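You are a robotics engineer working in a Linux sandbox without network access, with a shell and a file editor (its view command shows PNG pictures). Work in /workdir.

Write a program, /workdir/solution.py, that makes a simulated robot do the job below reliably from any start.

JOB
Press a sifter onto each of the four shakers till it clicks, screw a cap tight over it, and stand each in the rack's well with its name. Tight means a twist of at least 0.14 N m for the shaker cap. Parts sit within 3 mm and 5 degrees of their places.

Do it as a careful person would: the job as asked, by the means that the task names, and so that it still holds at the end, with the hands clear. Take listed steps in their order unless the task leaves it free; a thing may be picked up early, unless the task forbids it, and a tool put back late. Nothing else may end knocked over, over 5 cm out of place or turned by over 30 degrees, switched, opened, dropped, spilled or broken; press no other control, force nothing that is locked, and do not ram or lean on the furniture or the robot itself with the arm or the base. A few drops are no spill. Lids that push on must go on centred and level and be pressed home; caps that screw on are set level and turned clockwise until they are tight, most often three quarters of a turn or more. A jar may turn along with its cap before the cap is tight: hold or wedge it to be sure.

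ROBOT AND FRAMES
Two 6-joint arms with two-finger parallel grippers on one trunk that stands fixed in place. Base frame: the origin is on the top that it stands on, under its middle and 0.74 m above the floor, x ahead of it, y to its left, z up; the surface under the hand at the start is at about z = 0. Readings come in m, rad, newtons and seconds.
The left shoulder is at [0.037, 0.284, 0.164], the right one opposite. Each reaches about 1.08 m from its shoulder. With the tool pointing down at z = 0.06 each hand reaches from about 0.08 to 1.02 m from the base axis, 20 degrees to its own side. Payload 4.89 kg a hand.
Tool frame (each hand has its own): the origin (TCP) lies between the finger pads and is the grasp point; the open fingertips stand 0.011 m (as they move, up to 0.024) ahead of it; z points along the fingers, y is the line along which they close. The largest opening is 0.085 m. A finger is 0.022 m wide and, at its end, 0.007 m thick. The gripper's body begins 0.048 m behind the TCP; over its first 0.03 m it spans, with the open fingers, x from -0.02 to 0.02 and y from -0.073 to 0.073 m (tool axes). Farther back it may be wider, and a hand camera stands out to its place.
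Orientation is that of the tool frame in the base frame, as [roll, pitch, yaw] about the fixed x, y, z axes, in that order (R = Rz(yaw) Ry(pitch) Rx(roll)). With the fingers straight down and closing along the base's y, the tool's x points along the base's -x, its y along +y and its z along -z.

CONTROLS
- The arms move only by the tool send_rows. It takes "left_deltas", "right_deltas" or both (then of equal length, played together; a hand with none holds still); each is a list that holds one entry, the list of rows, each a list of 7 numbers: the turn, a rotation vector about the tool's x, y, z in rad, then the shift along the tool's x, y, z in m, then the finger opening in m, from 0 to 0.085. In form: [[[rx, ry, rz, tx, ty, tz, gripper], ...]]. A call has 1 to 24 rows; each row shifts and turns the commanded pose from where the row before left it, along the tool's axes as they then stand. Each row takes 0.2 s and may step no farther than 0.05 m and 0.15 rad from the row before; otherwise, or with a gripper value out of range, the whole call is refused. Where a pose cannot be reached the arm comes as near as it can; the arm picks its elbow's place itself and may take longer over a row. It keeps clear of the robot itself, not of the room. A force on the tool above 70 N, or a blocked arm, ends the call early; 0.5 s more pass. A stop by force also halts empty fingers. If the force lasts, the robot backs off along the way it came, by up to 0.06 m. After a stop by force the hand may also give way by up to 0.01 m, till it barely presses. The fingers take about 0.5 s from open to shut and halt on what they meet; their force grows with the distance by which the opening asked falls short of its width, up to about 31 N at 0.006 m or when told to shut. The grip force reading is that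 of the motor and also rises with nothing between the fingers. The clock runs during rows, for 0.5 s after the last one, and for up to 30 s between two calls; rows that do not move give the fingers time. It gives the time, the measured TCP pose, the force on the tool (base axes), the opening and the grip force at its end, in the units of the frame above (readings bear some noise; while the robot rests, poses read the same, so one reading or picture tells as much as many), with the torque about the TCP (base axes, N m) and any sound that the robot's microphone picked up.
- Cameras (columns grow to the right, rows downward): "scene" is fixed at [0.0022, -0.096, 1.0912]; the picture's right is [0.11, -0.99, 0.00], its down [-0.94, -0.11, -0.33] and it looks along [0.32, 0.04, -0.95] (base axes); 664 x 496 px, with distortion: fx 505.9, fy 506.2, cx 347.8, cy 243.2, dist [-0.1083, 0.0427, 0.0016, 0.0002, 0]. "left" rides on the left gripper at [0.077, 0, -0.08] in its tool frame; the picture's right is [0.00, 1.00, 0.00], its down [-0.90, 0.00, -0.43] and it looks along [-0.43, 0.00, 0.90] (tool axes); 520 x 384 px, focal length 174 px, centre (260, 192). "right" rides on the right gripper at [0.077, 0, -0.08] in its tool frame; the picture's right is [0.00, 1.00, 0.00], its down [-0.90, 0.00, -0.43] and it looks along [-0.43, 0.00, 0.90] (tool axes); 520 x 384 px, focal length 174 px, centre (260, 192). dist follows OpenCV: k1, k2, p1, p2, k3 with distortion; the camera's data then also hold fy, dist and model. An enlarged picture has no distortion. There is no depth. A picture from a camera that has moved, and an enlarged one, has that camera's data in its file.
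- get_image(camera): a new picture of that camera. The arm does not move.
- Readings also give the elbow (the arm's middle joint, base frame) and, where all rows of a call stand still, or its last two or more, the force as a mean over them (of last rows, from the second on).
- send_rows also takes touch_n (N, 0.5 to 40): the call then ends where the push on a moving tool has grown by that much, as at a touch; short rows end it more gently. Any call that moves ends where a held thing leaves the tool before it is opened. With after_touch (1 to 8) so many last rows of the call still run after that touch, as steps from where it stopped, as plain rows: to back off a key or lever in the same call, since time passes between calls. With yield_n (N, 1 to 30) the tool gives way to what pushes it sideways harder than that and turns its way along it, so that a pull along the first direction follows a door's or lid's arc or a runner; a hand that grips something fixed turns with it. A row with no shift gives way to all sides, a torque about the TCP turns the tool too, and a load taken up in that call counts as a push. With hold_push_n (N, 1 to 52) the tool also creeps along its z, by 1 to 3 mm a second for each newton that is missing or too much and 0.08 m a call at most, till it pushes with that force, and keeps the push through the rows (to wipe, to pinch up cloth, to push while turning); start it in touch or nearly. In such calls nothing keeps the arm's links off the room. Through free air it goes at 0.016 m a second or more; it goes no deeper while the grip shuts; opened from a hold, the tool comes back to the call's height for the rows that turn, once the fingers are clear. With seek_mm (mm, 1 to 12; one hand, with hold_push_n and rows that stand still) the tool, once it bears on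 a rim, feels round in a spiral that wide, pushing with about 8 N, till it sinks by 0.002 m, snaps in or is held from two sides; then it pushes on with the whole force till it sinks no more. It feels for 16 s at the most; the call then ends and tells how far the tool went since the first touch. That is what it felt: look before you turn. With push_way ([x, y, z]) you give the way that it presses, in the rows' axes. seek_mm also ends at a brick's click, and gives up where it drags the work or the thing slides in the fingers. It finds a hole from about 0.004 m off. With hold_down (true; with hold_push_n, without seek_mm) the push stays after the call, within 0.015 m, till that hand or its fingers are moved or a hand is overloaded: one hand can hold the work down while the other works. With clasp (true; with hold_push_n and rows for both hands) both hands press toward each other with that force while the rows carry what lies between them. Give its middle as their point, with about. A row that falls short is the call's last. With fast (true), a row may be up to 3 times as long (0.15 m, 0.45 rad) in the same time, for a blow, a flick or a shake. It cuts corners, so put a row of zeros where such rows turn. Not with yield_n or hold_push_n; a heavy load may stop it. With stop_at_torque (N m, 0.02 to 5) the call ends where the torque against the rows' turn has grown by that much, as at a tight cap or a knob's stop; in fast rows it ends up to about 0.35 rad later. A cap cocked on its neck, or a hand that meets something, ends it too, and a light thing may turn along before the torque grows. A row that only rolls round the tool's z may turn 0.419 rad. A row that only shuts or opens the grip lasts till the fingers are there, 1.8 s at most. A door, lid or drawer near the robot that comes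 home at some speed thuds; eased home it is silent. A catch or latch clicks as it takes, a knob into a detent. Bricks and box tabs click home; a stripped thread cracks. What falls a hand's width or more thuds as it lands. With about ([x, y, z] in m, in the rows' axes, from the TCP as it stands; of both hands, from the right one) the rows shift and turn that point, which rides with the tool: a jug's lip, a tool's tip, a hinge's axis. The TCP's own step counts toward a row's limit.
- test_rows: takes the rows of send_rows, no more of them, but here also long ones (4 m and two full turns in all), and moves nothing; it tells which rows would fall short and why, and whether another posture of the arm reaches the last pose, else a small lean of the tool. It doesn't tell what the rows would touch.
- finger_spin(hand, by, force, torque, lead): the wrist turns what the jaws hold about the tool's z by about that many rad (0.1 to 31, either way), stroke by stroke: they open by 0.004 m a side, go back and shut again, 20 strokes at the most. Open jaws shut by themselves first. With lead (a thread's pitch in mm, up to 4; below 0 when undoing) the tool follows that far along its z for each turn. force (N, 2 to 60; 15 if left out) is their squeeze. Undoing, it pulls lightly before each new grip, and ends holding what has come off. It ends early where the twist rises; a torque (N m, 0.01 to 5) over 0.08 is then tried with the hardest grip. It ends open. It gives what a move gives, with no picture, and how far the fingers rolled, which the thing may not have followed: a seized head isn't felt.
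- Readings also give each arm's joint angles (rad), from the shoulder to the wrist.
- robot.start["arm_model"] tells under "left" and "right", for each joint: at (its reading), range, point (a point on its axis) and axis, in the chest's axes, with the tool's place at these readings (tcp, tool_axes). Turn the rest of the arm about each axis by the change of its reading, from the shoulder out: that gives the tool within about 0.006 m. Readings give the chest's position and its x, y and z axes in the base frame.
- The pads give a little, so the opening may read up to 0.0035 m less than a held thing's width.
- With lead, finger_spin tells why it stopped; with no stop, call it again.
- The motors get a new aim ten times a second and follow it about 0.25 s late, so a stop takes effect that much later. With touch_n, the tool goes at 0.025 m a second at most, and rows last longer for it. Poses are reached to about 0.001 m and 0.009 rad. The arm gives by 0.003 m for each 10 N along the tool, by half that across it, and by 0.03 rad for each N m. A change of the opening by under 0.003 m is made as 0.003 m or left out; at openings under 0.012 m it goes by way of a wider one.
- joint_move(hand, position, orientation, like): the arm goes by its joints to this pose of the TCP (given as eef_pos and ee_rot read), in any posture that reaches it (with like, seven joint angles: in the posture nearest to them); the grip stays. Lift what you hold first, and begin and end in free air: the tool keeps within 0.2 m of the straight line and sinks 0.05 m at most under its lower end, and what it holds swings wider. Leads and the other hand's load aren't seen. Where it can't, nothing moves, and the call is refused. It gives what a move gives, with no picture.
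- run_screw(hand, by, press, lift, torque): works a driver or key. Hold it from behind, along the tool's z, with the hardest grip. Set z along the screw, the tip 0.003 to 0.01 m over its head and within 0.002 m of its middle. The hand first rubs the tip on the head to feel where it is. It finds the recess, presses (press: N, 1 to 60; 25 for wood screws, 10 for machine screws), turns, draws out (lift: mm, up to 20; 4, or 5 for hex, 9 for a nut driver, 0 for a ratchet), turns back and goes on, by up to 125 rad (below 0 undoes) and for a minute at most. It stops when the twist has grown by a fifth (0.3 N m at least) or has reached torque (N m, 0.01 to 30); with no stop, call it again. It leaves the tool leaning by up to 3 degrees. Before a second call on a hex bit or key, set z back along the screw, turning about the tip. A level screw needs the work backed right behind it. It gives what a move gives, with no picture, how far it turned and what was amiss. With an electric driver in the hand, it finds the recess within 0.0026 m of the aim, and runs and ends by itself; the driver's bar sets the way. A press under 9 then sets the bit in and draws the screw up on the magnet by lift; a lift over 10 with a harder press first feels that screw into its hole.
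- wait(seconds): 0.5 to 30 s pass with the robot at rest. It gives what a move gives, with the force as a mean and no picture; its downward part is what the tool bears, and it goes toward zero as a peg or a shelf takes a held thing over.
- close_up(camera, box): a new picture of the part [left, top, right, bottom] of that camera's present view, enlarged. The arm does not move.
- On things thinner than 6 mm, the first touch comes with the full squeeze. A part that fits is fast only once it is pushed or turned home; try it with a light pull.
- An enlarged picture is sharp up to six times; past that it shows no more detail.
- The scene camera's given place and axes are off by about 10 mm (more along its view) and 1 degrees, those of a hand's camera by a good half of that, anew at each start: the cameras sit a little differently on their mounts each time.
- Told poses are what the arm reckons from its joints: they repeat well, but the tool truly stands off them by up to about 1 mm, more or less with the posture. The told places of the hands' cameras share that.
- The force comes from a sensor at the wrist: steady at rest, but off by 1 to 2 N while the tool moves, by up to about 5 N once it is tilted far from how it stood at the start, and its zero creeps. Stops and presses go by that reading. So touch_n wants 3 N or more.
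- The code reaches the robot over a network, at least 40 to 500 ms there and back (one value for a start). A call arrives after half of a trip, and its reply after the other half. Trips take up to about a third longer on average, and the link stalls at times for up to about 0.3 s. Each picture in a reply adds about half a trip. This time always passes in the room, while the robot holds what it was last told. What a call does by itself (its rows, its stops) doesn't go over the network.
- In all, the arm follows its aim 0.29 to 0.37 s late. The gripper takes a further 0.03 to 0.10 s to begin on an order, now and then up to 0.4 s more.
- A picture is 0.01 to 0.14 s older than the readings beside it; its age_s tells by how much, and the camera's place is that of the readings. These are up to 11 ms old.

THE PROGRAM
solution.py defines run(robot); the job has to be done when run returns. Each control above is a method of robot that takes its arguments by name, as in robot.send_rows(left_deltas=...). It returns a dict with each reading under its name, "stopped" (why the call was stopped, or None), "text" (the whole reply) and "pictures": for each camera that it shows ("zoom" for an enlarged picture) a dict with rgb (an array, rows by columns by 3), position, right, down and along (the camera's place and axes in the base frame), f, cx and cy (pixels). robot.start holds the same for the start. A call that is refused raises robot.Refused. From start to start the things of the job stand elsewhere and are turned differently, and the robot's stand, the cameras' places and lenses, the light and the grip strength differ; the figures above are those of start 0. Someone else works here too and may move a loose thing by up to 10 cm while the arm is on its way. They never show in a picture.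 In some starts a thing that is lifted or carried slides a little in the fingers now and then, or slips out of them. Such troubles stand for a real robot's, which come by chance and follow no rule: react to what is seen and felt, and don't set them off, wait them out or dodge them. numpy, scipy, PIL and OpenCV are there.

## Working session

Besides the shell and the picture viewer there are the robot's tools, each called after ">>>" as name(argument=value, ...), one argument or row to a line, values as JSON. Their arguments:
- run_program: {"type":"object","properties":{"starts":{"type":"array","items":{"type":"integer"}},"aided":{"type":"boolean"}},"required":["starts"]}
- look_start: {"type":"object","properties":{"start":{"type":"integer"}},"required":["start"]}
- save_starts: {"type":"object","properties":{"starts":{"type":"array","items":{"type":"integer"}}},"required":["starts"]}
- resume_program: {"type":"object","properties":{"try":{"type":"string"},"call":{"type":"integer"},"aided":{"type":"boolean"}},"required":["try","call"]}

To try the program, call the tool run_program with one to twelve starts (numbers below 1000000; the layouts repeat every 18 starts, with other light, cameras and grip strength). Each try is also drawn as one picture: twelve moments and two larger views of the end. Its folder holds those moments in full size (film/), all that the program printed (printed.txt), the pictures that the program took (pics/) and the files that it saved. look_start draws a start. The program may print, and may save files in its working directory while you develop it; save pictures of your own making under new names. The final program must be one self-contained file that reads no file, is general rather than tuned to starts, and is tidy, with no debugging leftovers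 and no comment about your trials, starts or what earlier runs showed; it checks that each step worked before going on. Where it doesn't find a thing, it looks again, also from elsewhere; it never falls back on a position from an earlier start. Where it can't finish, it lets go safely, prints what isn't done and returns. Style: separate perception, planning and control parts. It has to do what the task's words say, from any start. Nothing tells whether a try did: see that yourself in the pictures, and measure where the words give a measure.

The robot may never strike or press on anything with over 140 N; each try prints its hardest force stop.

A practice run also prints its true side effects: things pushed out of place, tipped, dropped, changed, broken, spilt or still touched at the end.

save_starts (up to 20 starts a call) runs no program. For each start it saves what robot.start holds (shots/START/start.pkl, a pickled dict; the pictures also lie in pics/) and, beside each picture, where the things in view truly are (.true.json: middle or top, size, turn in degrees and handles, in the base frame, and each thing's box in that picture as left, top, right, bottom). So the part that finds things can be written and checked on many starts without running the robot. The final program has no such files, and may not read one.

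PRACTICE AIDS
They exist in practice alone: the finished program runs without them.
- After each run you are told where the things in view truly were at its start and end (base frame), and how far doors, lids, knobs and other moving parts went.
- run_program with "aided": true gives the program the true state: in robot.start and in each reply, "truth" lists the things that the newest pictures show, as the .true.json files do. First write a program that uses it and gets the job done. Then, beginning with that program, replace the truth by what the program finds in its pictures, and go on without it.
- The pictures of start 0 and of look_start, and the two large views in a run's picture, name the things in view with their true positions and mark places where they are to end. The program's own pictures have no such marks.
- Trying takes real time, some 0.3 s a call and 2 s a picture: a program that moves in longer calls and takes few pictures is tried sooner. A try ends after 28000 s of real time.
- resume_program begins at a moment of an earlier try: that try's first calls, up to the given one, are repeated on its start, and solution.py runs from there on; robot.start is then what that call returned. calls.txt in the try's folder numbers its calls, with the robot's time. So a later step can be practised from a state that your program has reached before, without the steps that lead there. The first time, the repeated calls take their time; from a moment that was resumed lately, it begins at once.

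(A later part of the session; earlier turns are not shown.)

```bash
cd /workdir && cat dev/p3_plan.py dev/p3b_choose.py
```

```text
# ============================================================================
# Planning
# ============================================================================

SKYLINE = 0.105
SELF_MARGIN = 0.036
BASE_MARGIN = 0.031
POLE_MARGIN = 0.018
HANDS_MARGIN = 0.012
SHOULDER_UNDERSIDE = 0.085
SHOULDER_SWEEP = 0.21
LINK_SAMPLES = [(link, share) for link, count in ((2, 3), (3, 7), (4, 3), (5, 9), (6, 3), (7, 3), (8, 3))
                for share in np.linspace(0, 1, count)]


def segment_distance(points, ends):
    """Distances from points (n, p, 3) to segments (n or 1, s, 2, 3), as (n, p, s)."""
    start, span = ends[:, None, :, 0], ends[:, None, :, 1] - ends[:, None, :, 0]
    offset = points[:, :, None] - start
    share = np.clip(np.sum(offset * span, -1) / np.sum(span * span, -1), 0, 1)
    return np.linalg.norm(offset - share[..., None] * span, axis=-1)


def part_distance(points, part):
    offset = points - (part.foot + part.top) / 2
    along = offset @ part.axis
    radial = np.linalg.norm(offset - along[..., None] * part.axis, axis=-1) - part.radius
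    axial = np.abs(along) - np.linalg.norm(part.top - part.foot) / 2
    return np.hypot(np.maximum(radial, 0), np.maximum(axial, 0)) + np.minimum(np.maximum(radial, axial), 0)


@dataclass
class Stance:
    """An arm as the planner sees it; held is a part in the tool frame."""

    side: str
    joints: np.ndarray
    gap: float
    held: Part = None

    def but(self, **changes):
        return replace(self, **changes)


class Planner:
    """Collision checks and paths."""

    def __init__(self, kinematics, world):
        self.kinematics, self.world = kinematics, world

    def room(self, arm, joints, other=None, ignore=(), floor=0.0):
        """Room to spare, beyond the margins, for each row of joint angles of one arm."""
        joints = np.atleast_2d(joints)
        result = np.full(len(joints), -1.0)
        low, high = self.swing_range(arm)
        valid = np.flatnonzero((joints[:, 0] >= low) & (joints[:, 0] <= high))
        for chunk in np.array_split(valid, 1 + len(valid) // 400):
            if len(chunk):
                result[chunk] = self._room(arm, joints[chunk], other, ignore, floor)
        return result

    def hinders(self, part, sides=SIDES):
        """Whether a part stands so near an arm's base, and so high, that the shoulder housing can sweep it."""
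        return part.top[2] > SHOULDER_UNDERSIDE and any(
            np.linalg.norm((part.top - self.kinematics[side].base)[:2]) < SHOULDER_SWEEP for side in sides)

    def swing_range(self, arm):
        """How far the arm may swing before its shoulder housing meets a shaker that stands near its base."""
        kinematics, now = self.kinematics[arm.side], arm.joints[0]
        low, high = -math.pi, math.pi
        for part in self.world.parts:
            if self.hinders(part, [arm.side]):
                x, y, _ = (part.top - kinematics.base) * kinematics.mirror
                over, half = math.atan2(-x, y), math.atan2(0.05, math.hypot(x, y))
                if over < now:
                    low = max(low, min(over + half, now - 0.02))
                else:
                    high = min(high, max(over - half, now + 0.02))
        return low, high

    def _room(self, arm, joints, other, ignore, floor):
        world, radii = self.world, Kinematics.LINK_RADII
        poses, links = self.kinematics[arm.side].forward(joints)
        hand = hand_spheres(arm.gap)
        load = arm.held.spheres() if arm.held else np.empty((0, 4))
        link, share = (np.array(column) for column in zip(*LINK_SAMPLES))
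        limb = links[:, link, 0] + share[:, None] * (links[:, link, 1] - links[:, link, 0])
        points = np.concatenate([carried(poses, hand), limb, carried(poses, load)], 1)
        size = np.concatenate([hand[:, 3], radii[link], load[:, 3]])
        is_hand = np.arange(len(size)) < len(hand)
        is_load = np.arange(len(size)) >= len(size) - len(load)
        is_limb = ~is_hand & ~is_load
        fine = size < 0.01
        moving = np.concatenate([np.ones(len(hand), bool), link >= 5, np.ones(len(load), bool)])
        margin = np.where(fine, 0.003, np.where(is_limb, 0.018, 0.007))
        ground = np.where(fine, 0.0, margin) - 0.003 * is_load

        rooms = [points[:, moving, 2] - floor - (size + ground)[moving],
                 world.far - points[..., 0] - size - margin, world.left - points[..., 1] - size - margin]
        rooms += [board.distance(points) - size - ground for board in world.boards]
        for box in world.leaflet:
            rooms.append(box.distance(points) - size - margin - 0.005)
        if world.rack and world.rack not in ignore:
            rooms.append(world.rack.distance(points) - size - margin)
        if floor < SKYLINE:
            rooms += [part_distance(points, part) - size - margin for part in world.parts if part not in ignore]

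        def guard(for_hand):
            return size + np.select([is_load, is_hand], [0.012, for_hand], SELF_MARGIN)

        rooms.append((segment_distance(points, POLE[None]) - POLE_RADII).min(-1) - guard(POLE_MARGIN))
        own = segment_distance(points, links[:, :6]) - radii[:6]
        wrist = np.concatenate([np.zeros(len(hand), bool), link >= 6, np.zeros(len(load), bool)])
        rooms.append((own[:, :, :4].min(-1) - guard(BASE_MARGIN))[:, wrist | ~is_limb])
        rooms.append((own[:, :, 4:].min(-1) - size - 0.02)[:, ~is_limb])
        if other:
            pose, its_links = self.kinematics[other.side].forward(other.joints)
            rooms.append((segment_distance(points, its_links) - radii).min(-1) - guard(SELF_MARGIN))
            its_hand = np.vstack([hand_spheres(other.gap)] + ([other.held.spheres()] if other.held else []))
            apart = np.linalg.norm(points[:, :, None] - carried(pose, its_hand)[:, None], axis=-1) - its_hand[:, 3]
            rooms.append((apart.min(-1) - size - np.where(is_limb, SELF_MARGIN, HANDS_MARGIN))[:, ~is_load])
        return np.min([room.min(1) for room in rooms], axis=0)

    def hand(self, arm):
        """Spheres that cover a hand, with some to spare."""
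        hand = hand_spheres(arm.gap)
        return np.column_stack([carried(self.kinematics[arm.side].forward(arm.joints)[0], hand)[0], hand[:, 3] + 0.002])

    def body(self, arm):
        """Spheres that cover an arm and the pole, with some to spare."""
        links = self.kinematics[arm.side].forward(arm.joints)[1][0]
        spheres = [self.hand(arm), [(*(links[0, 1] + 0.055 * heading(yaw)), 0.028) for yaw in np.arange(12) * math.pi / 6]]
        for (start, end), radius in zip(np.vstack([links[1:], POLE]), np.append(Kinematics.LINK_RADII[1:], POLE_RADII)):
            count = 2 + int(np.linalg.norm(end - start) / 0.03)
            spheres.append(np.column_stack([np.linspace(start, end, count), np.full(count, radius + 0.01)]))
        return np.vstack(spheres)

    def solve(self, side, poses):
        return self.kinematics[side].inverse(poses)

    def line_room(self, arm, start, end, **checks):
        """Least room along a straight move of the tool."""
        joints = self.solve(arm.side, np.concatenate([start[None], between(start, end)]))
        if np.isnan(joints).any() or np.abs(np.diff(joints, axis=0)).max() > 0.4:
            return -1.0
        return self.room(arm, joints, **checks).min()

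    def way_out(self, arm, pose, other, ignore=(), least=0.02):
        """The pose above the skyline to which the tool can go straight from this one, or None."""
        ways = [-pose[:3, 2], unit(UP - pose[:3, 2]), UP]
        for way in ways[::-1] if arm.held else ways:
            if way[2] > 0.3:
                poses = np.array([shifted(pose, way * back) for back in np.arange(least, 0.28, 0.01)])
                free = self.room(arm, self.solve(arm.side, poses), other, floor=SKYLINE) > 0.005
                start = shifted(pose, way * (0.015 if arm.held else 0))
                if free.any() and self.line_room(arm, start, poses[free.argmax()], other=other, ignore=ignore) >= 0:
                    return poses[free.argmax()]
        return None

    def route(self, arm, goal, other, floor=SKYLINE):
        """Tool poses along a free way from the arm's joints to the goal's, or None."""
        kinematics = self.kinematics[arm.side]
        ends = np.array([arm.joints, goal])
        least = min(0.0, self.room(arm, ends, other, floor=floor).min() - 0.002)
        nodes = ends
        for attempt in range(2):
            if attempt:
                vias = self._vias(arm.side, ends)
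                nodes = np.vstack([ends, vias[self.room(arm, vias, other, floor=floor) > 0.01]])
            lengths = np.linalg.norm((nodes[:, None] - nodes) * [1, 1, 0.7, 0.3, 0.3, 0.1], axis=-1) + 0.05
            checked = {}
            while len(checked) < 150:
                cost, previous = dijkstra(lengths, indices=1, return_predecessors=True)
                if not np.isfinite(cost[0]):
                    break
                chain = [0]
                while chain[-1] != 1:
                    chain.append(previous[chain[-1]])
                edges = list(zip(chain, chain[1:]))
                for a, b in edges:
                    if (a, b) not in checked:
                        count = 2 + int(np.abs((nodes[a] - nodes[b]) * [40, 40, 30, 15, 15, 10]).max())
                        checked[a, b] = np.linspace(nodes[a], nodes[b], count)
                        if self.room(arm, checked[a, b], other, floor=floor).min() < least:
                            lengths[a, b] = lengths[b, a] = 0
                            break
                else:
                    return kinematics.forward(np.vstack([checked[edge] for edge in edges]))[0]
        return None

    def _vias(self, side, ends):
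        """Postures to pass through: the wrist set as on the direct way, at other reaches and heights."""
        kinematics, vias = self.kinematics[side], []
        for share, swing in ((0, 0), (0.5, 0), (1, 0), (0, 0.4), (1, 0.4), (0, -0.4), (1, -0.4)):
            joints = ends[0] + share * (ends[1] - ends[0]) + [swing, 0, 0, 0, 0, 0]
            pose = kinematics.forward(joints)[0][0]
            outward = heading(joints[0]) * kinematics.mirror
            reach = (pose[:3, 3] - kinematics.base) @ outward
            for out, height in itertools.product((reach, 0.25, 0.33, 0.42), (pose[2, 3], 0.2, 0.28, 0.36, 0.44)):
                vias.append(shifted(pose, outward * (out - reach) + UP * (height - pose[2, 3])))
        return np.unique(self.solve(side, np.array(vias)).round(3), axis=0)



# Ways to hold an upright part: the fingertips' height above its foot, how far they reach past its axis, and a cost.
HOLDS = {"sifter": [(0.002, 0.004, 0)], "cap": [(0.004, 0.009, 0), (0.007, 0.004, 0.5)],
         "shaker": [(0.033, 0.009, 0), (0.040, 0.004, 0.5)], "capped": [(0.0665, 0.009, 0)]}
LYING_LEANS = (0.7, 0.87, 1.05, 1.2, 1.57, 1.9, 2.2)
YAWS = np.arange(24) * math.pi / 12
WIND = 2.85
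WORK_SPOT = np.array([0.22, 0.0, 0.0])


def station(side, x, y, z, pitch=0.0, yaw=0.0):
    """A pose for the left hand, or its mirror image for the right one."""
    sign = 1 if side == "left" else -1
    return frame(turn(UP * sign * yaw) @ turn([0, pitch, 0]) @ pointing_down(0), (x, sign * y, z))


def parking(side):
    return station(side, 0.45, 0.38, 0.35)


def grasp_poses(part):
    """Tool poses that grip a part across its axis, and what each costs in risk and in further steps."""
    tip, poses, costs = fingertip(2 * part.radius), [], []
    first, second = across(part.axis)
    if part.lying:
        for side, roll, lean, back, depth in itertools.product((0, math.pi), (0, -0.2, 0.2, -0.4, 0.4), LYING_LEANS,
                                                               (0, 0.015), (0.012, 0.006)):
            spin = turn(part.axis * roll)
            axes = spin @ tool_axes(-math.cos(lean) * part.axis - math.sin(lean) * second, math.cos(side) * first)
            poses.append(frame(axes, part.centre - back * part.axis - axes[:, 2] * (tip - depth)))
            costs.append((1 + abs(lean - 0.8) if lean < 1.3 else 4 + lean) + 3 * abs(roll) + 30 * back - 60 * depth)
        return np.array(poses), np.array(costs)
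    upward = part.axis * np.sign(part.axis[2])
    foot = part.centre - upward * part.height / 2
    holds = HOLDS["capped" if "cap" in part.fitted else part.kind]
    for yaw, lean, (height, depth, extra) in itertools.product(YAWS, np.arange(-4, 5) * 0.24, holds):
        closing = math.cos(yaw) * first + math.sin(yaw) * second
        axes = tool_axes(turn(closing * lean) @ -upward, closing)
        low_side = -np.sign(round(axes[:, 0] @ upward, 6))
        corner = np.array([0.011 * low_side, 0, tip])
        aim = np.array([0.006 * low_side * (depth < 0.008), 0, tip - depth])
        poses.append(frame(axes, foot + upward * (height + axes @ (aim - corner) @ upward) - axes @ aim))
        costs.append(1.5 * abs(lean) + extra + (2 if lean and holds is not HOLDS["shaker"] else 0))
    return np.array(poses), np.array(costs)


def standing_poses(held, foot, yaws=YAWS):
    """Tool poses that hold a part upright with its foot at a point."""
    level = aligning(held.axis, UP)
    return np.array([frame(turn(UP * yaw) @ level, foot - turn(UP * yaw) @ level @ held.foot) for yaw in yaws])


def posing(pose, held, goal):
    """The tool pose nearest to a given one that brings the held part to where the goal is."""
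    rotation = aligning(pose[:3, :3] @ held.axis, goal.axis) @ pose[:3, :3]
    return frame(rotation, goal.centre - rotation @ held.centre)


def lying_poses(held, ground):
    """Tool poses that hold a part on its side over a point of the ground, with the fingers closing level."""
    flat = unit(held.axis * [1, 0, 1])
    down = np.cross(flat, [0, 1, 0]) * np.sign(np.cross(flat, [0, 1, 0])[2])
    level = aligning(down, -UP)
    centre = ground + UP * held.radius
    return np.array([frame(turn(UP * yaw) @ level, centre - turn(UP * yaw) @ level @ held.centre) for yaw in YAWS])


@dataclass
class Approach:
    """A pose among the things, and the one above the skyline from which the tool goes straight to it."""

    side: str
    pose: np.ndarray
    entry: np.ndarray
    gap: float
    cost: float


class Chooser:
    """Picks grasps, places, viewpoints and the pose in which the two hands meet.

    failed: tool poses at which a step went wrong; they cost more from then on.
    """

    def __init__(self, planner):
        self.planner, self.world, self.failed = planner, planner.world, []

    @contextlib.contextmanager
    def trying(self, pose):
        try:
            yield
        except Exception:
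            self.failed.append(pose)
            raise

    def parked(self, side):
        return Stance(side, self.planner.solve(side, parking(side))[0], FULL_OPEN)

    def idle(self, side):
        """The other arm, parked."""
        return self.parked(SIDES[side == "left"])

    def ranked(self, arm, poses, costs, ignore, also=()):
        """The poses that have room, with their costs, the cheapest first; also lists further stances to check."""
        joints, other = self.planner.solve(arm.side, poses), self.idle(arm.side)
        room = np.min([self.planner.room(stance, joints, other, ignore) for stance in (arm, *also)], 0)
        travel = np.abs(np.nan_to_num(joints) - arm.joints) @ [0.1, 0.1, 0.1, 0.05, 0.05, 0.04]
        costs = costs + travel + 0.3 * np.maximum(np.abs(np.nan_to_num(joints[:, 5])) - 2.6, 0)
        for pose in self.failed:
            near = np.linalg.norm(poses[:, :3, 3] - pose[:3, 3], axis=1) < 0.03
            alike = np.einsum("nij,ij->n", poses[:, :3, :3], pose[:3, :3]) > 2.7
            costs = costs + near * (1.0 + alike)
        return [(poses[index], costs[index]) for index in np.argsort(costs) if room[index] >= 0]

    def in_view(self, side, pose, point):
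        """Whether the hand camera sees a point past both arms and the pole."""
        sight = np.linspace(apply(pose, CAMERA), point, 12)[None]
        links = self.planner.kinematics[side].forward(self.planner.solve(side, pose))[1][:, :6]
        its_links = self.planner.kinematics[self.idle(side).side].forward(self.idle(side).joints)[1]
        ends = np.concatenate([links, its_links, POLE[None]], 1)
        radii = np.concatenate([Kinematics.LINK_RADII[:6], Kinematics.LINK_RADII, POLE_RADII])
        return (segment_distance(sight, ends) - radii).min() > 0.022

    def viewpoint(self, arm, point, distance, yaws=YAWS, leans=(0, 0.4, 0.8)):
        """A pose above the skyline from which the camera looks at a point, or None."""
        turns = [(turn(heading(toward) * lean) @ pointing_down(yaw), lean) for lean in leans
                 for toward in (YAWS[::3] if lean else [0]) for yaw in yaws]
        poses = np.array([frame(axes, point - axes @ [0.045, 0, distance]) for axes, _ in turns])
        for pose, _ in self.ranked(arm, poses, np.array([lean for _, lean in turns]), ()):
            free = self.planner.room(arm, self.planner.solve(arm.side, pose), floor=SKYLINE)[0] > 0
            if free and self.in_view(arm.side, pose, point):
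                return pose
        return None

    def hover(self, arm, foot, winding):
        """A pose that holds a part upright over a point, with what lies below in view, or None."""
        poses = standing_poses(arm.held, foot)
        wound = np.nan_to_num(self.planner.solve(arm.side, poses)[:, 5]) * self.planner.kinematics[arm.side].mirror[1]
        return next((pose for pose, _ in self.ranked(arm, poses, winding * wound, ())
                     if self.in_view(arm.side, pose, foot * [1, 1, 0.3])), None)

    def grasp(self, part, stances):
        """The best way for one of the arms to take a part, or None."""
        poses, costs = grasp_poses(part)
        options = []
        for stance, (slack, extra) in itertools.product(stances, ((0.022, 0), (0.011, 0.4))):
            arm = stance.but(gap=2 * part.radius + slack, held=None)
            far = 0.8 * np.linalg.norm(part.centre[:2] - self.planner.kinematics[arm.side].base[:2])
            options += [(arm, pose, cost) for pose, cost in
                        self.ranked(arm, poses, costs + extra + far, [part], [arm.but(gap=2 * part.radius)])]
        for arm, pose, cost in sorted(options, key=lambda option: option[2])[:120]:
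            other, held = self.idle(arm.side), part.moved(np.linalg.inv(pose))
            entry = self.planner.way_out(arm, pose, other, [part])
            if (entry is not None and self.in_view(arm.side, entry, part.centre)
                    and self.planner.way_out(arm.but(gap=2 * part.radius, held=held), pose, other, [part]) is not None):
                return Approach(arm.side, pose, entry, arm.gap, cost)
        return None

    def delivery(self, arm, poses, ignore=(), costs=0.0, least=0.02):
        """The best of some poses at which to let go of the held part, or None."""
        opened, other = arm.but(gap=2 * arm.held.radius + RELEASE, held=None), self.idle(arm.side)
        for pose, cost in self.ranked(arm, poses, costs, ignore, [opened])[:12]:
            entry = self.planner.way_out(arm, pose, other, ignore, least)
            if entry is not None and self.planner.way_out(opened, pose, other, ignore) is not None:
                return Approach(arm.side, pose, entry, opened.gap, cost)
        return None

    def can_work_at(self, foot, sides=SIDES, ignore=()):
        """Whether the hands can spin, pointing down, over a shaker that stands level at a point."""
        if abs(self.world.off_boards(foot)) < RADIUS["shaker"] + 0.013:
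            return False
        poses = np.array([frame(pointing_down(yaw), foot + UP * height) for yaw in YAWS[::2] for height in (0.088, 0.2)])
        for side in sides:
            joints = self.planner.solve(side, poses)
            joints = joints[~np.isnan(joints[:, 0])]
            arm = self.parked(side).but(gap=0.06)
            if len(joints) < len(poses) - 2 or self.planner.room(arm, joints, self.idle(side), ignore).min() < 0.002:
                return False
        return True

    def free_spots(self, toward, space):
        """Level places with space round them, those near a point and with more space first."""
        world = self.world
        spots = np.array([(x, y, 0.0) for x in np.arange(0.12, 0.52, 0.015) for y in np.arange(-0.45, 0.45, 0.015)])
        gaps = [world.rack.outside(spots) + 0.01] + [box.distance(spots) - 0.02 for box in world.leaflet]
        for part in world.parts:
            ends = np.array([[[part.foot, part.top + 1e-4]]]) * [1, 1, 0]
            gaps.append(segment_distance(spots[None], ends)[0, :, 0] - part.radius)
        gaps = np.min(gaps, 0)
        spots[:, 2] = world.ground(spots)
        costs = np.linalg.norm((spots - toward)[:, :2], axis=1) - 4 * np.minimum(gaps, space + 0.025) + 5 * spots[:, 2]
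        good = (gaps > space) & (np.abs(world.off_boards(spots)) > space - 0.015) & world.on_table(spots, 0.08)
        return spots[good][np.argsort(costs[good])]

    def put_down(self, arm, toward=WORK_SPOT):
        """Where to stand the held part so that it can be worked on from above; on its side if it can't be stood up."""
        shaker = arm.held.kind == "shaker"
        for lay, space in ((False, 0.05), (False, 0.04), (True, 0.07), (True, 0.06)):
            if (lay or arm.held.axis[2] < -0.3) and (not lay or abs(arm.held.axis[0]) > 0.5):
                spots = (spot for spot in self.free_spots(toward, space)
                         if self.can_work_at(spot, SIDES if shaker else [arm.side]))
                for spot in itertools.islice(spots, 12):
                    plan = self.delivery(arm, lying_poses(arm.held, spot) if lay else standing_poses(arm.held, spot))
                    if plan:
                        return plan
        return None

    def side_grips(self, shaker):
        """Level tool poses, camera up, that grip a shaker near its foot."""
        first, second = across(shaker.axis)
        alongs = [math.cos(yaw) * first + math.sin(yaw) * second for yaw in YAWS]
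        return np.array([frame(tool_axes(along, np.cross(along, shaker.axis)),
                               shaker.foot + 0.022 * shaker.axis - 0.004 * along) for along in alongs])

    def meeting(self, worker, holder):
        """The worker's pose in the air at which the holder can grip the shaker, and the holder's pose, or None."""
        planner, holder = self.planner, holder.but(gap=2 * worker.held.radius + RELEASE)
        for height, x, y in itertools.product((0.16, 0.2), (0.32, 0.28, 0.36, 0.24), (0, 0.06, -0.06)):
            poses = standing_poses(worker.held, np.array([x, y, height]))
            joints = planner.solve(worker.side, poses)
            reached = ~np.isnan(joints[:, 0])
            if reached.sum() < len(poses) - 1 or planner.room(worker, joints[reached], floor=SKYLINE).min() < 0:
                continue
            wound = joints[:, 5] * planner.kinematics[worker.side].mirror[1]
            pose = poses[np.nanargmin(np.abs(wound + WIND - 0.3))]
            grips = self.side_grips(worker.held.moved(pose))
            lines = np.array([[shifted(grip, -back * grip[:3, 2]) for back in (0, 0.04, 0.08)] for grip in grips])
            its_joints = planner.solve(holder.side, lines)
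            room = np.min([planner.room(holder, its_joints, worker.but(joints=spun, gap=0.06, held=None), floor=SKYLINE)
                           for spun in joints[reached][::2]], 0).reshape(-1, 3).min(1)
            bend = np.sin(np.nan_to_num(its_joints[::3, 4]))
            if room.max() > 0:
                return pose, grips[np.argmax(np.where(room > 0, np.minimum(room, 0.006) + 0.01 * bend, -1))]
        return None

    def handover(self, giver, taker):
        """Level poses in the air at which the two hands face each other and grip a disc crosswise, or None."""
        planner, part = self.planner, giver.held.reversed()
        opened, taker = (arm.but(gap=2 * part.radius + RELEASE, held=None) for arm in (giver, taker))
        reach = part.foot + part.axis * (HOLDS[part.kind][0][0] + fingertip(2 * part.radius))
        grips = [frame(tool_axes(-part.axis, side * unit(np.cross(part.axis, [0, 1, 0]))), reach) for side in (1, -1)]
        turns = [tool_axes(heading(yaw), turn(heading(yaw) * roll) @ UP) for yaw in YAWS for roll in YAWS[::3]]
        for height, x in itertools.product((0.32, 0.38), (0.3, 0.34, 0.26)):
            poses = np.array([frame(axes, (x, 0, height)) for axes in turns])
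            for (pose, _), grip in itertools.product(self.ranked(giver, poses, 0.0, ()), grips):
                joints = planner.solve(giver.side, pose)[0]
                line = np.array([pose @ grip @ frame(position=-back * UP) for back in (0, 0.03, 0.06, 0.09)])
                if min(planner.room(giver, joints, floor=SKYLINE).min(),
                       planner.room(taker, planner.solve(taker.side, line), opened.but(joints=joints), floor=SKYLINE).min()) > 0:
                    return pose, pose @ grip
        return None
```

```bash
cd /workdir && cat dev/p4_control.py dev/p4b_eyes.py
```

```text
# ============================================================================
# Control
# ============================================================================

ROW_SHIFT = 0.049
ROW_TURN = 0.148
ROW_ROLL = 0.41
TOUCH = 4.0
GUARD = 6.0
GIVE = 0.0003


class Trouble(Exception):
    """A step did not work out; the job looks again and retries."""


class NoWay(Trouble):
    """The planner knows no free way; nothing has moved."""


class Link:
    """The line to the robot: keeps the last readings and what was heard."""

    def __init__(self, robot):
        self.robot, self.last, self.sounds = robot, robot.start, []

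    def call(self, control, **arguments):
        try:
            reply = getattr(self.robot, control)(**arguments)
        except self.robot.Refused as refusal:
            raise Trouble(f"a call was refused: {refusal}") from refusal
        if "left_eef_pos" in reply:
            self.last = reply
        self.sounds += [line for line in reply["text"].splitlines() if line.startswith("heard")]
        return reply


class Arm:
    """One arm: its last readings and its moves.

    held: the part in the fingers, in the tool frame.
    retreat: while the tool is down among the things, the place to which it can go straight back.
    """

    def __init__(self, link, side):
        self.link, self.side = link, side
        self.opening, self.held, self.retreat = FULL_OPEN, None, None

    def reading(self, name):
        return np.array(self.link.last[f"{self.side}_{name}"], float)

    @property
    def pose(self):
        return frame(Rotation.from_euler("xyz", self.reading("ee_rot")).as_matrix(), self.reading("eef_pos"))

    @property
    def joints(self):
        return np.delete(self.reading("joint angles"), 2)

    @property
    def gap(self):
        return float(self.reading("finger_gap"))

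    @property
    def wrench(self):
        return np.array([self.reading("ft_force"), self.reading("wrist_torque")])

    @property
    def wound(self):
        """How far the wrist is turned clockwise from its middle."""
        return self.joints[5] * (1 if self.side == "right" else -1)

    @property
    def load(self):
        """The held part in the base frame."""
        return self.held.moved(self.pose)

    @property
    def stance(self):
        return Stance(self.side, self.joints, self.gap, self.held)

    def row(self, spin=(0, 0, 0), shift=(0, 0, 0)):
        return [float(value) for value in (*spin, *shift, self.opening)]

    def rows_through(self, poses, step):
        """Rows from the present pose through the given ones; they start and end gently."""
        rows, last = [], self.pose
        for index, pose in enumerate(poses):
            if index + 1 < len(poses):
                leap = np.linalg.inv(last) @ poses[index + 1]
                ease = min(1.0, 0.5 + 0.25 * len(rows))
                if (np.linalg.norm(leap[:3, 3]) < step * ease
                        and np.linalg.norm(turn_vector(leap[:3, :3])) < 0.98 * ROW_TURN * ease):
                    continue
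            for stop in between(last, pose, min(ROW_SHIFT, 1.1 * step), ROW_TURN):
                change = np.linalg.inv(last) @ stop
                rows.append(self.row(turn_vector(change[:3, :3]), change[:3, 3]))
                last = stop
        return rows

    def send(self, rows, **options):
        """Play rows; gives why they were stopped, or None."""
        for first in range(0, len(rows), 24):
            stopped = self.link.call("send_rows", **{f"{self.side}_deltas": [rows[first:first + 24]]}, **options)["stopped"]
            if self.held and not self.spans(self.held):
                lost, self.held = self.held, None
                raise Trouble(f"the {lost.label} slipped out of the {self.side} hand")
            if stopped:
                return stopped
        return None

    def rest(self, count, **options):
        return self.send([self.row()] * count, **options)

    def miss(self, target):
        pose = self.pose
        return np.linalg.norm(pose[:3, 3] - target[:3, 3]), np.linalg.norm(turn_vector(pose[:3, :3].T @ target[:3, :3]))

    def follow(self, poses, step=0.045, **options):
        target = poses[-1]
        for _ in range(2):
            stopped = self.send(self.rows_through(poses, step), **options)
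            distance, angle = self.miss(target)
            if not stopped and distance < 0.004 and angle < 0.05:
                return
            if stopped or distance > 0.02 or angle > 0.1:
                break
            poses = [target]
        raise Trouble(f"the {self.side} arm did not arrive ({stopped or 'it fell short'})")

    def line(self, target, step=0.03, **options):
        self.follow(between(self.pose, target, 0.005, 0.03), step, **options)

    def settle(self, target):
        """Go straight to a pose and take out what error remains."""
        for _ in range(3):
            distance, angle = self.miss(target)
            if distance < 0.0004 and angle < 0.008:
                break
            self.line(target)

    def shift(self, shift):
        """A row that shifts the tool along the base axes."""
        return self.row(shift=shift @ self.pose[:3, :3])

    def bring(self, foot):
        """Hold the part upright with its foot exactly at a point.

        The joints stick on very small steps, so each correction goes by way of the same small loop.
        """
        aside = np.array([0.002, 0.002, 0.0])
        self.line(posing(self.pose, self.held, self.held.standing(foot)))
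        for _ in range(4):
            error = foot - self.load.foot
            if np.linalg.norm(error[:2]) < 0.0003:
                break
            self.send([self.shift(step) for step in (error + aside + 0.003 * UP, -aside, -0.002 * UP, -0.001 * UP)])

    def touch(self, depth, step=0.001):
        """Go slowly down by a depth at most; True if something was met on the way."""
        return bool(self.send([self.shift(-step * UP)] * math.ceil(depth / step), touch_n=TOUCH))

    def borne_side(self, free):
        """The level direction from the held part's middle toward where it bears on something under it."""
        self.send([self.shift(-0.0015 * UP), self.row(), self.row()])
        force, torque = self.wrench - free
        torque -= np.cross(self.load.foot - self.pose[:3, 3], force)
        return unit(np.cross(force, torque) * [1, 1, 0] + 1e-9)

    def ease_off(self):
        """Rise till the tool no longer presses down."""
        self.send([self.shift(UP * GIVE * max(self.wrench[0, 2] - 2, 0) / 2)] * 2)

    def roll(self, angle):
        count = math.ceil(abs(angle) / ROW_ROLL)
        if count and self.send([self.row(UP * angle / count)] * count):
            raise Trouble(f"the {self.side} wrist was blocked")

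    def screw(self, angle, lead=0.0, **options):
        """Turn the held part clockwise about its own axis, and advance by the lead for each turn."""
        count, inward = math.ceil(angle / ROW_TURN), -self.held.axis
        step = inward * angle / count
        return self.send([self.row(step, step * lead / math.tau)] * count, about=self.held.top.tolist(), **options)

    def spans(self, part):
        return -0.005 < self.gap - 2 * part.radius < 0.002

    def grip(self, opening):
        if opening != self.opening:
            self.opening = opening
            self.rest(1)

    def seize(self, part):
        """Shut the fingers on a part; they centre it between them."""
        self.grip(0.0)
        if not self.spans(part):
            raise Trouble(f"the {self.side} hand missed the {part.label}")
        held = part.moved(np.linalg.inv(self.pose))
        self.held = replace(held, centre=held.centre * [1, 0, 1], axis=unit(held.axis * [1, 0, 1]))

    def release(self):
        """Open the fingers a little; gives the part as it was left."""
        part, self.held = self.load, None
        self.grip(2 * part.radius + RELEASE)
        return part

    def back_out(self):
        if self.retreat is not None:
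            self.line(frame(self.pose[:3, :3], self.retreat))
            self.retreat = None


class Mover:
    """Moves the two arms about above the things."""

    def __init__(self, link, planner):
        self.planner = planner
        self.arms = {side: Arm(link, side) for side in SIDES}

    def other(self, arm):
        return self.arms[SIDES[arm.side == "left"]]

    def travel(self, arm, pose):
        arm.back_out()
        distance, angle = arm.miss(pose)
        if distance > 0.002 or angle > 0.01:
            path = self.planner.route(arm.stance, self.planner.solve(arm.side, pose)[0], self.other(arm).stance)
            if path is None:
                raise NoWay(f"the {arm.side} arm has no free way")
            arm.follow(path)

    def park(self, arm):
        self.travel(arm, parking(arm.side))

    def park_both(self):
        first, second = self.arms.values()
        with contextlib.suppress(NoWay):
            self.park(first)
        self.park(second)
        self.park(first)

    def go(self, arm, pose):
        """Take one arm to a pose, with the other one out of its way."""
        self.park(self.other(arm))
        self.travel(arm, pose)

    def enter(self, arm, entry):
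        """Go to a pose from which the tool will go down among the things."""
        self.go(arm, entry)
        arm.retreat = entry[:3, 3]


# ============================================================================
# Looking
# ============================================================================

TILES = ((0, 0.05, 0.56, 0.61), (0.44, 0.05, 1, 0.61))
STATIONS = ((0.45, 0.38, 0.35, 0), (0.32, 0.40, 0.30, 0.3), (0.27, 0.14, 0.30, 0.3), (0.40, 0.12, 0.35, 0))
NOOKS = ((0.25, 0.52), (0.45, 0.5), (0.6, 0.35), (0.4, 0.12), (0.2, 0.08), (0.02, 0.17), (0.17, 0.32))
CLEAR_EDGES = {"shaker": 0.25, "sifter": 0.36, "cap": 0.33, "rack": 0.2}


class Eyes:
    """Takes pictures with the hand cameras and measures single things in them."""

    def __init__(self, link, mover):
        self.link, self.mover, self.world = link, mover, mover.planner.world
        self.cameras = {side: Camera() for side in SIDES}
        self.first = {side: (View(link.last["pictures"][side], self.cameras[side], self.body()), arm.pose)
                      for side, arm in mover.arms.items()}

    def body(self):
        return np.vstack([self.mover.planner.body(arm.stance) for arm in self.mover.arms.values()])

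    def shot(self, arm, box, near=False):
        """An enlarged picture; if it is of something near, only the hand can be in the way."""
        reply = self.link.call("close_up", camera=arm.side, box=[round(edge) for edge in box])
        body = self.mover.planner.hand(arm.stance) if near else self.body()
        view = View(reply["pictures"]["zoom"], self.cameras[arm.side], body)
        if arm.held:
            hide_part([view], arm.load)
        return view

    def tiles(self, arm):
        return [self.shot(arm, np.multiply(tile, np.tile(self.first[arm.side][0].size, 2))) for tile in TILES]

    def zoom(self, arm, point, radius, near=True):
        """An enlarged picture of what lies round a point."""
        view, tool = self.first[arm.side]
        point = apply(tool @ np.linalg.inv(arm.pose), point)
        depth = (point - view.eye) @ view.pose[:3, 2]
        half = view.size * np.clip(view.focal * radius / depth / view.size[1], 1 / 12, 1 / 2)
        corner = np.clip(view.project(point) - half, 0, view.size - 2 * half)
        return self.shot(arm, [*corner, *(corner + 2 * half)], near)

    def sees(self, arm, part):
        """The part as a new picture shows it on the table, near where it was; None if it isn't there."""
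        view = self.zoom(arm, part.centre, 0.065 if part.kind == "shaker" else 0.05)
        found, strength = max((measure(part, [view], self.world, reach) for reach in (0.008, 0.025)),
                              key=lambda result: result[1])
        return found if strength > CLEAR_EDGES[part.kind] else None

    def check_part(self, arm, part):
        """Measure a part on the table afresh; the world takes the result."""
        found = self.sees(arm, part)
        if not found:
            raise Trouble(f"the {part.label} is not where it was")
        self.world.replace(part, found)
        return found

    def check_held(self, arm):
        """Measure how the held part sits in the fingers."""
        view = self.zoom(arm, arm.load.centre, 0.055 if arm.held.kind == "shaker" else 0.035)
        view.unmask()
        held, strength = measure_held(arm.held, view, arm.pose)
        if strength < CLEAR_EDGES["shaker"]:
            raise Trouble(f"the {held.label} does not sit well in the fingers")
        arm.held = held

    def check_rack(self, arm):
        """Measure the rack afresh; the shakers in its wells follow."""
        world = self.world
        view = self.zoom(arm, apply(world.rack.pose, UP * RACK[2]), 0.12)
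        racked = [part for part in world.of_kind("shaker") if world.in_well(part)]
        for part in world.of_kind("shaker"):
            hide_part([view], part)
        pose, strength = fit(SHAPES["rack"], world.rack.pose, [view], leeway(0.004, spin=0.02), 0.008)
        if strength < CLEAR_EDGES["rack"]:
            raise Trouble("the rack is not where it was")
        world.rack.pose = pose
        for part in racked:
            world.replace(part, part.standing(world.well(part.name)))


class Survey:
    """Looks over the whole table and fills in the world."""

    def __init__(self, eyes, mover, chooser):
        self.eyes, self.mover, self.chooser, self.world = eyes, mover, chooser, eyes.world
        self.calibrated = False

    def run(self, shakers):
        views = self.tour([functools.partial(self.from_station, values) for values in STATIONS])
        for camera in self.eyes.cameras.values():
            if camera.wood is None:
                camera.wood = wood_tone([view for view in views if view.camera is camera])
        if not self.read(views, shakers):
            views += self.tour([functools.partial(self.into_nook, nook) for nook in NOOKS])
            self.read(views, shakers)

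    def tour(self, looks):
        views = []
        for arm in self.mover.arms.values():
            for look in looks:
                views += look(arm)
            self.mover.park(arm)
        return views

    def reach(self, arm, pose):
        """Go to a pose if there is one and a way leads to it."""
        try:
            if pose is not None:
                self.mover.go(arm, pose)
        except NoWay:
            return False
        return pose is not None

    def from_station(self, values, arm):
        return self.eyes.tiles(arm) if self.reach(arm, station(arm.side, *values)) else []

    def into_nook(self, nook, arm):
        point = station(arm.side, *nook, 0)[:3, 3]
        pose = self.chooser.viewpoint(arm.stance, point, 0.24)
        return [self.eyes.zoom(arm, point, 0.16, near=False)] if self.reach(arm, pose) else []

    def over_rack(self, yaw, arm):
        point = apply(self.world.rack.pose, UP * RACK[2])
        pose = self.chooser.viewpoint(arm.stance, point, 0.125, yaw + np.array([0, -0.3, 0.3]), [0])
        return [self.eyes.zoom(arm, point, 0.11, near=False)] if self.reach(arm, pose) else []

    def read(self, views, shakers):
        """Fill in the world from pictures; True if they show all that the job needs."""
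        world = self.world
        if not self.read_fixtures(views):
            return False
        if not self.calibrated:
            self.calibrate(views)
            self.read_fixtures(views)
        world.near, world.far, world.right, world.left = find_table(views) or (world.near, world.far, world.right, world.left)
        world.boards = find_boards(views)
        held = [arm.held for arm in self.mover.arms.values() if arm.held]
        world.parts = find_parts(views, world, [shaker for shaker in shakers if all(part.name != shaker.name for part in held)])
        kinds = [part.kind for part in world.parts + held]
        return kinds.count("shaker") == len(shakers) and all(
            kinds.count(kind) >= sum(kind not in shaker.fitted for shaker in shakers) for kind in RISE)

    def read_fixtures(self, views):
        world = self.world
        for view in views:
            view.unmask()
        leaflet = find_leaflet(views)
        if leaflet:
            world.leaflet = [leaflet]
            for view in views:
                view.hide(leaflet.corners(0.005))
        pose = find_rack(views, world)
        if pose is not None:
            world.rack = Box(fit(SHAPES["rack"], pose, views, leeway(0.005, spin=0.03), 0.01)[0], RACK)
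            world.wells = world.wells or name_wells(views, world.rack.pose)
        return pose is not None

    def calibrate(self, views):
        """Find how each camera sits on its mount, from near and far views of the rack."""
        near = self.tour([functools.partial(self.over_rack, yaw) for yaw in (-2.4, -1.2, 0, 1.2, 2.4)])
        for side, camera in self.eyes.cameras.items():
            misfit = calibrate(camera, [view for view in near + views if view.camera is camera], self.world.rack.pose)
            if misfit > 0.001:
                camera.error = np.zeros(6)
                raise Trouble(f"the {side} camera's pictures of the rack do not agree")
        self.calibrated = True
```

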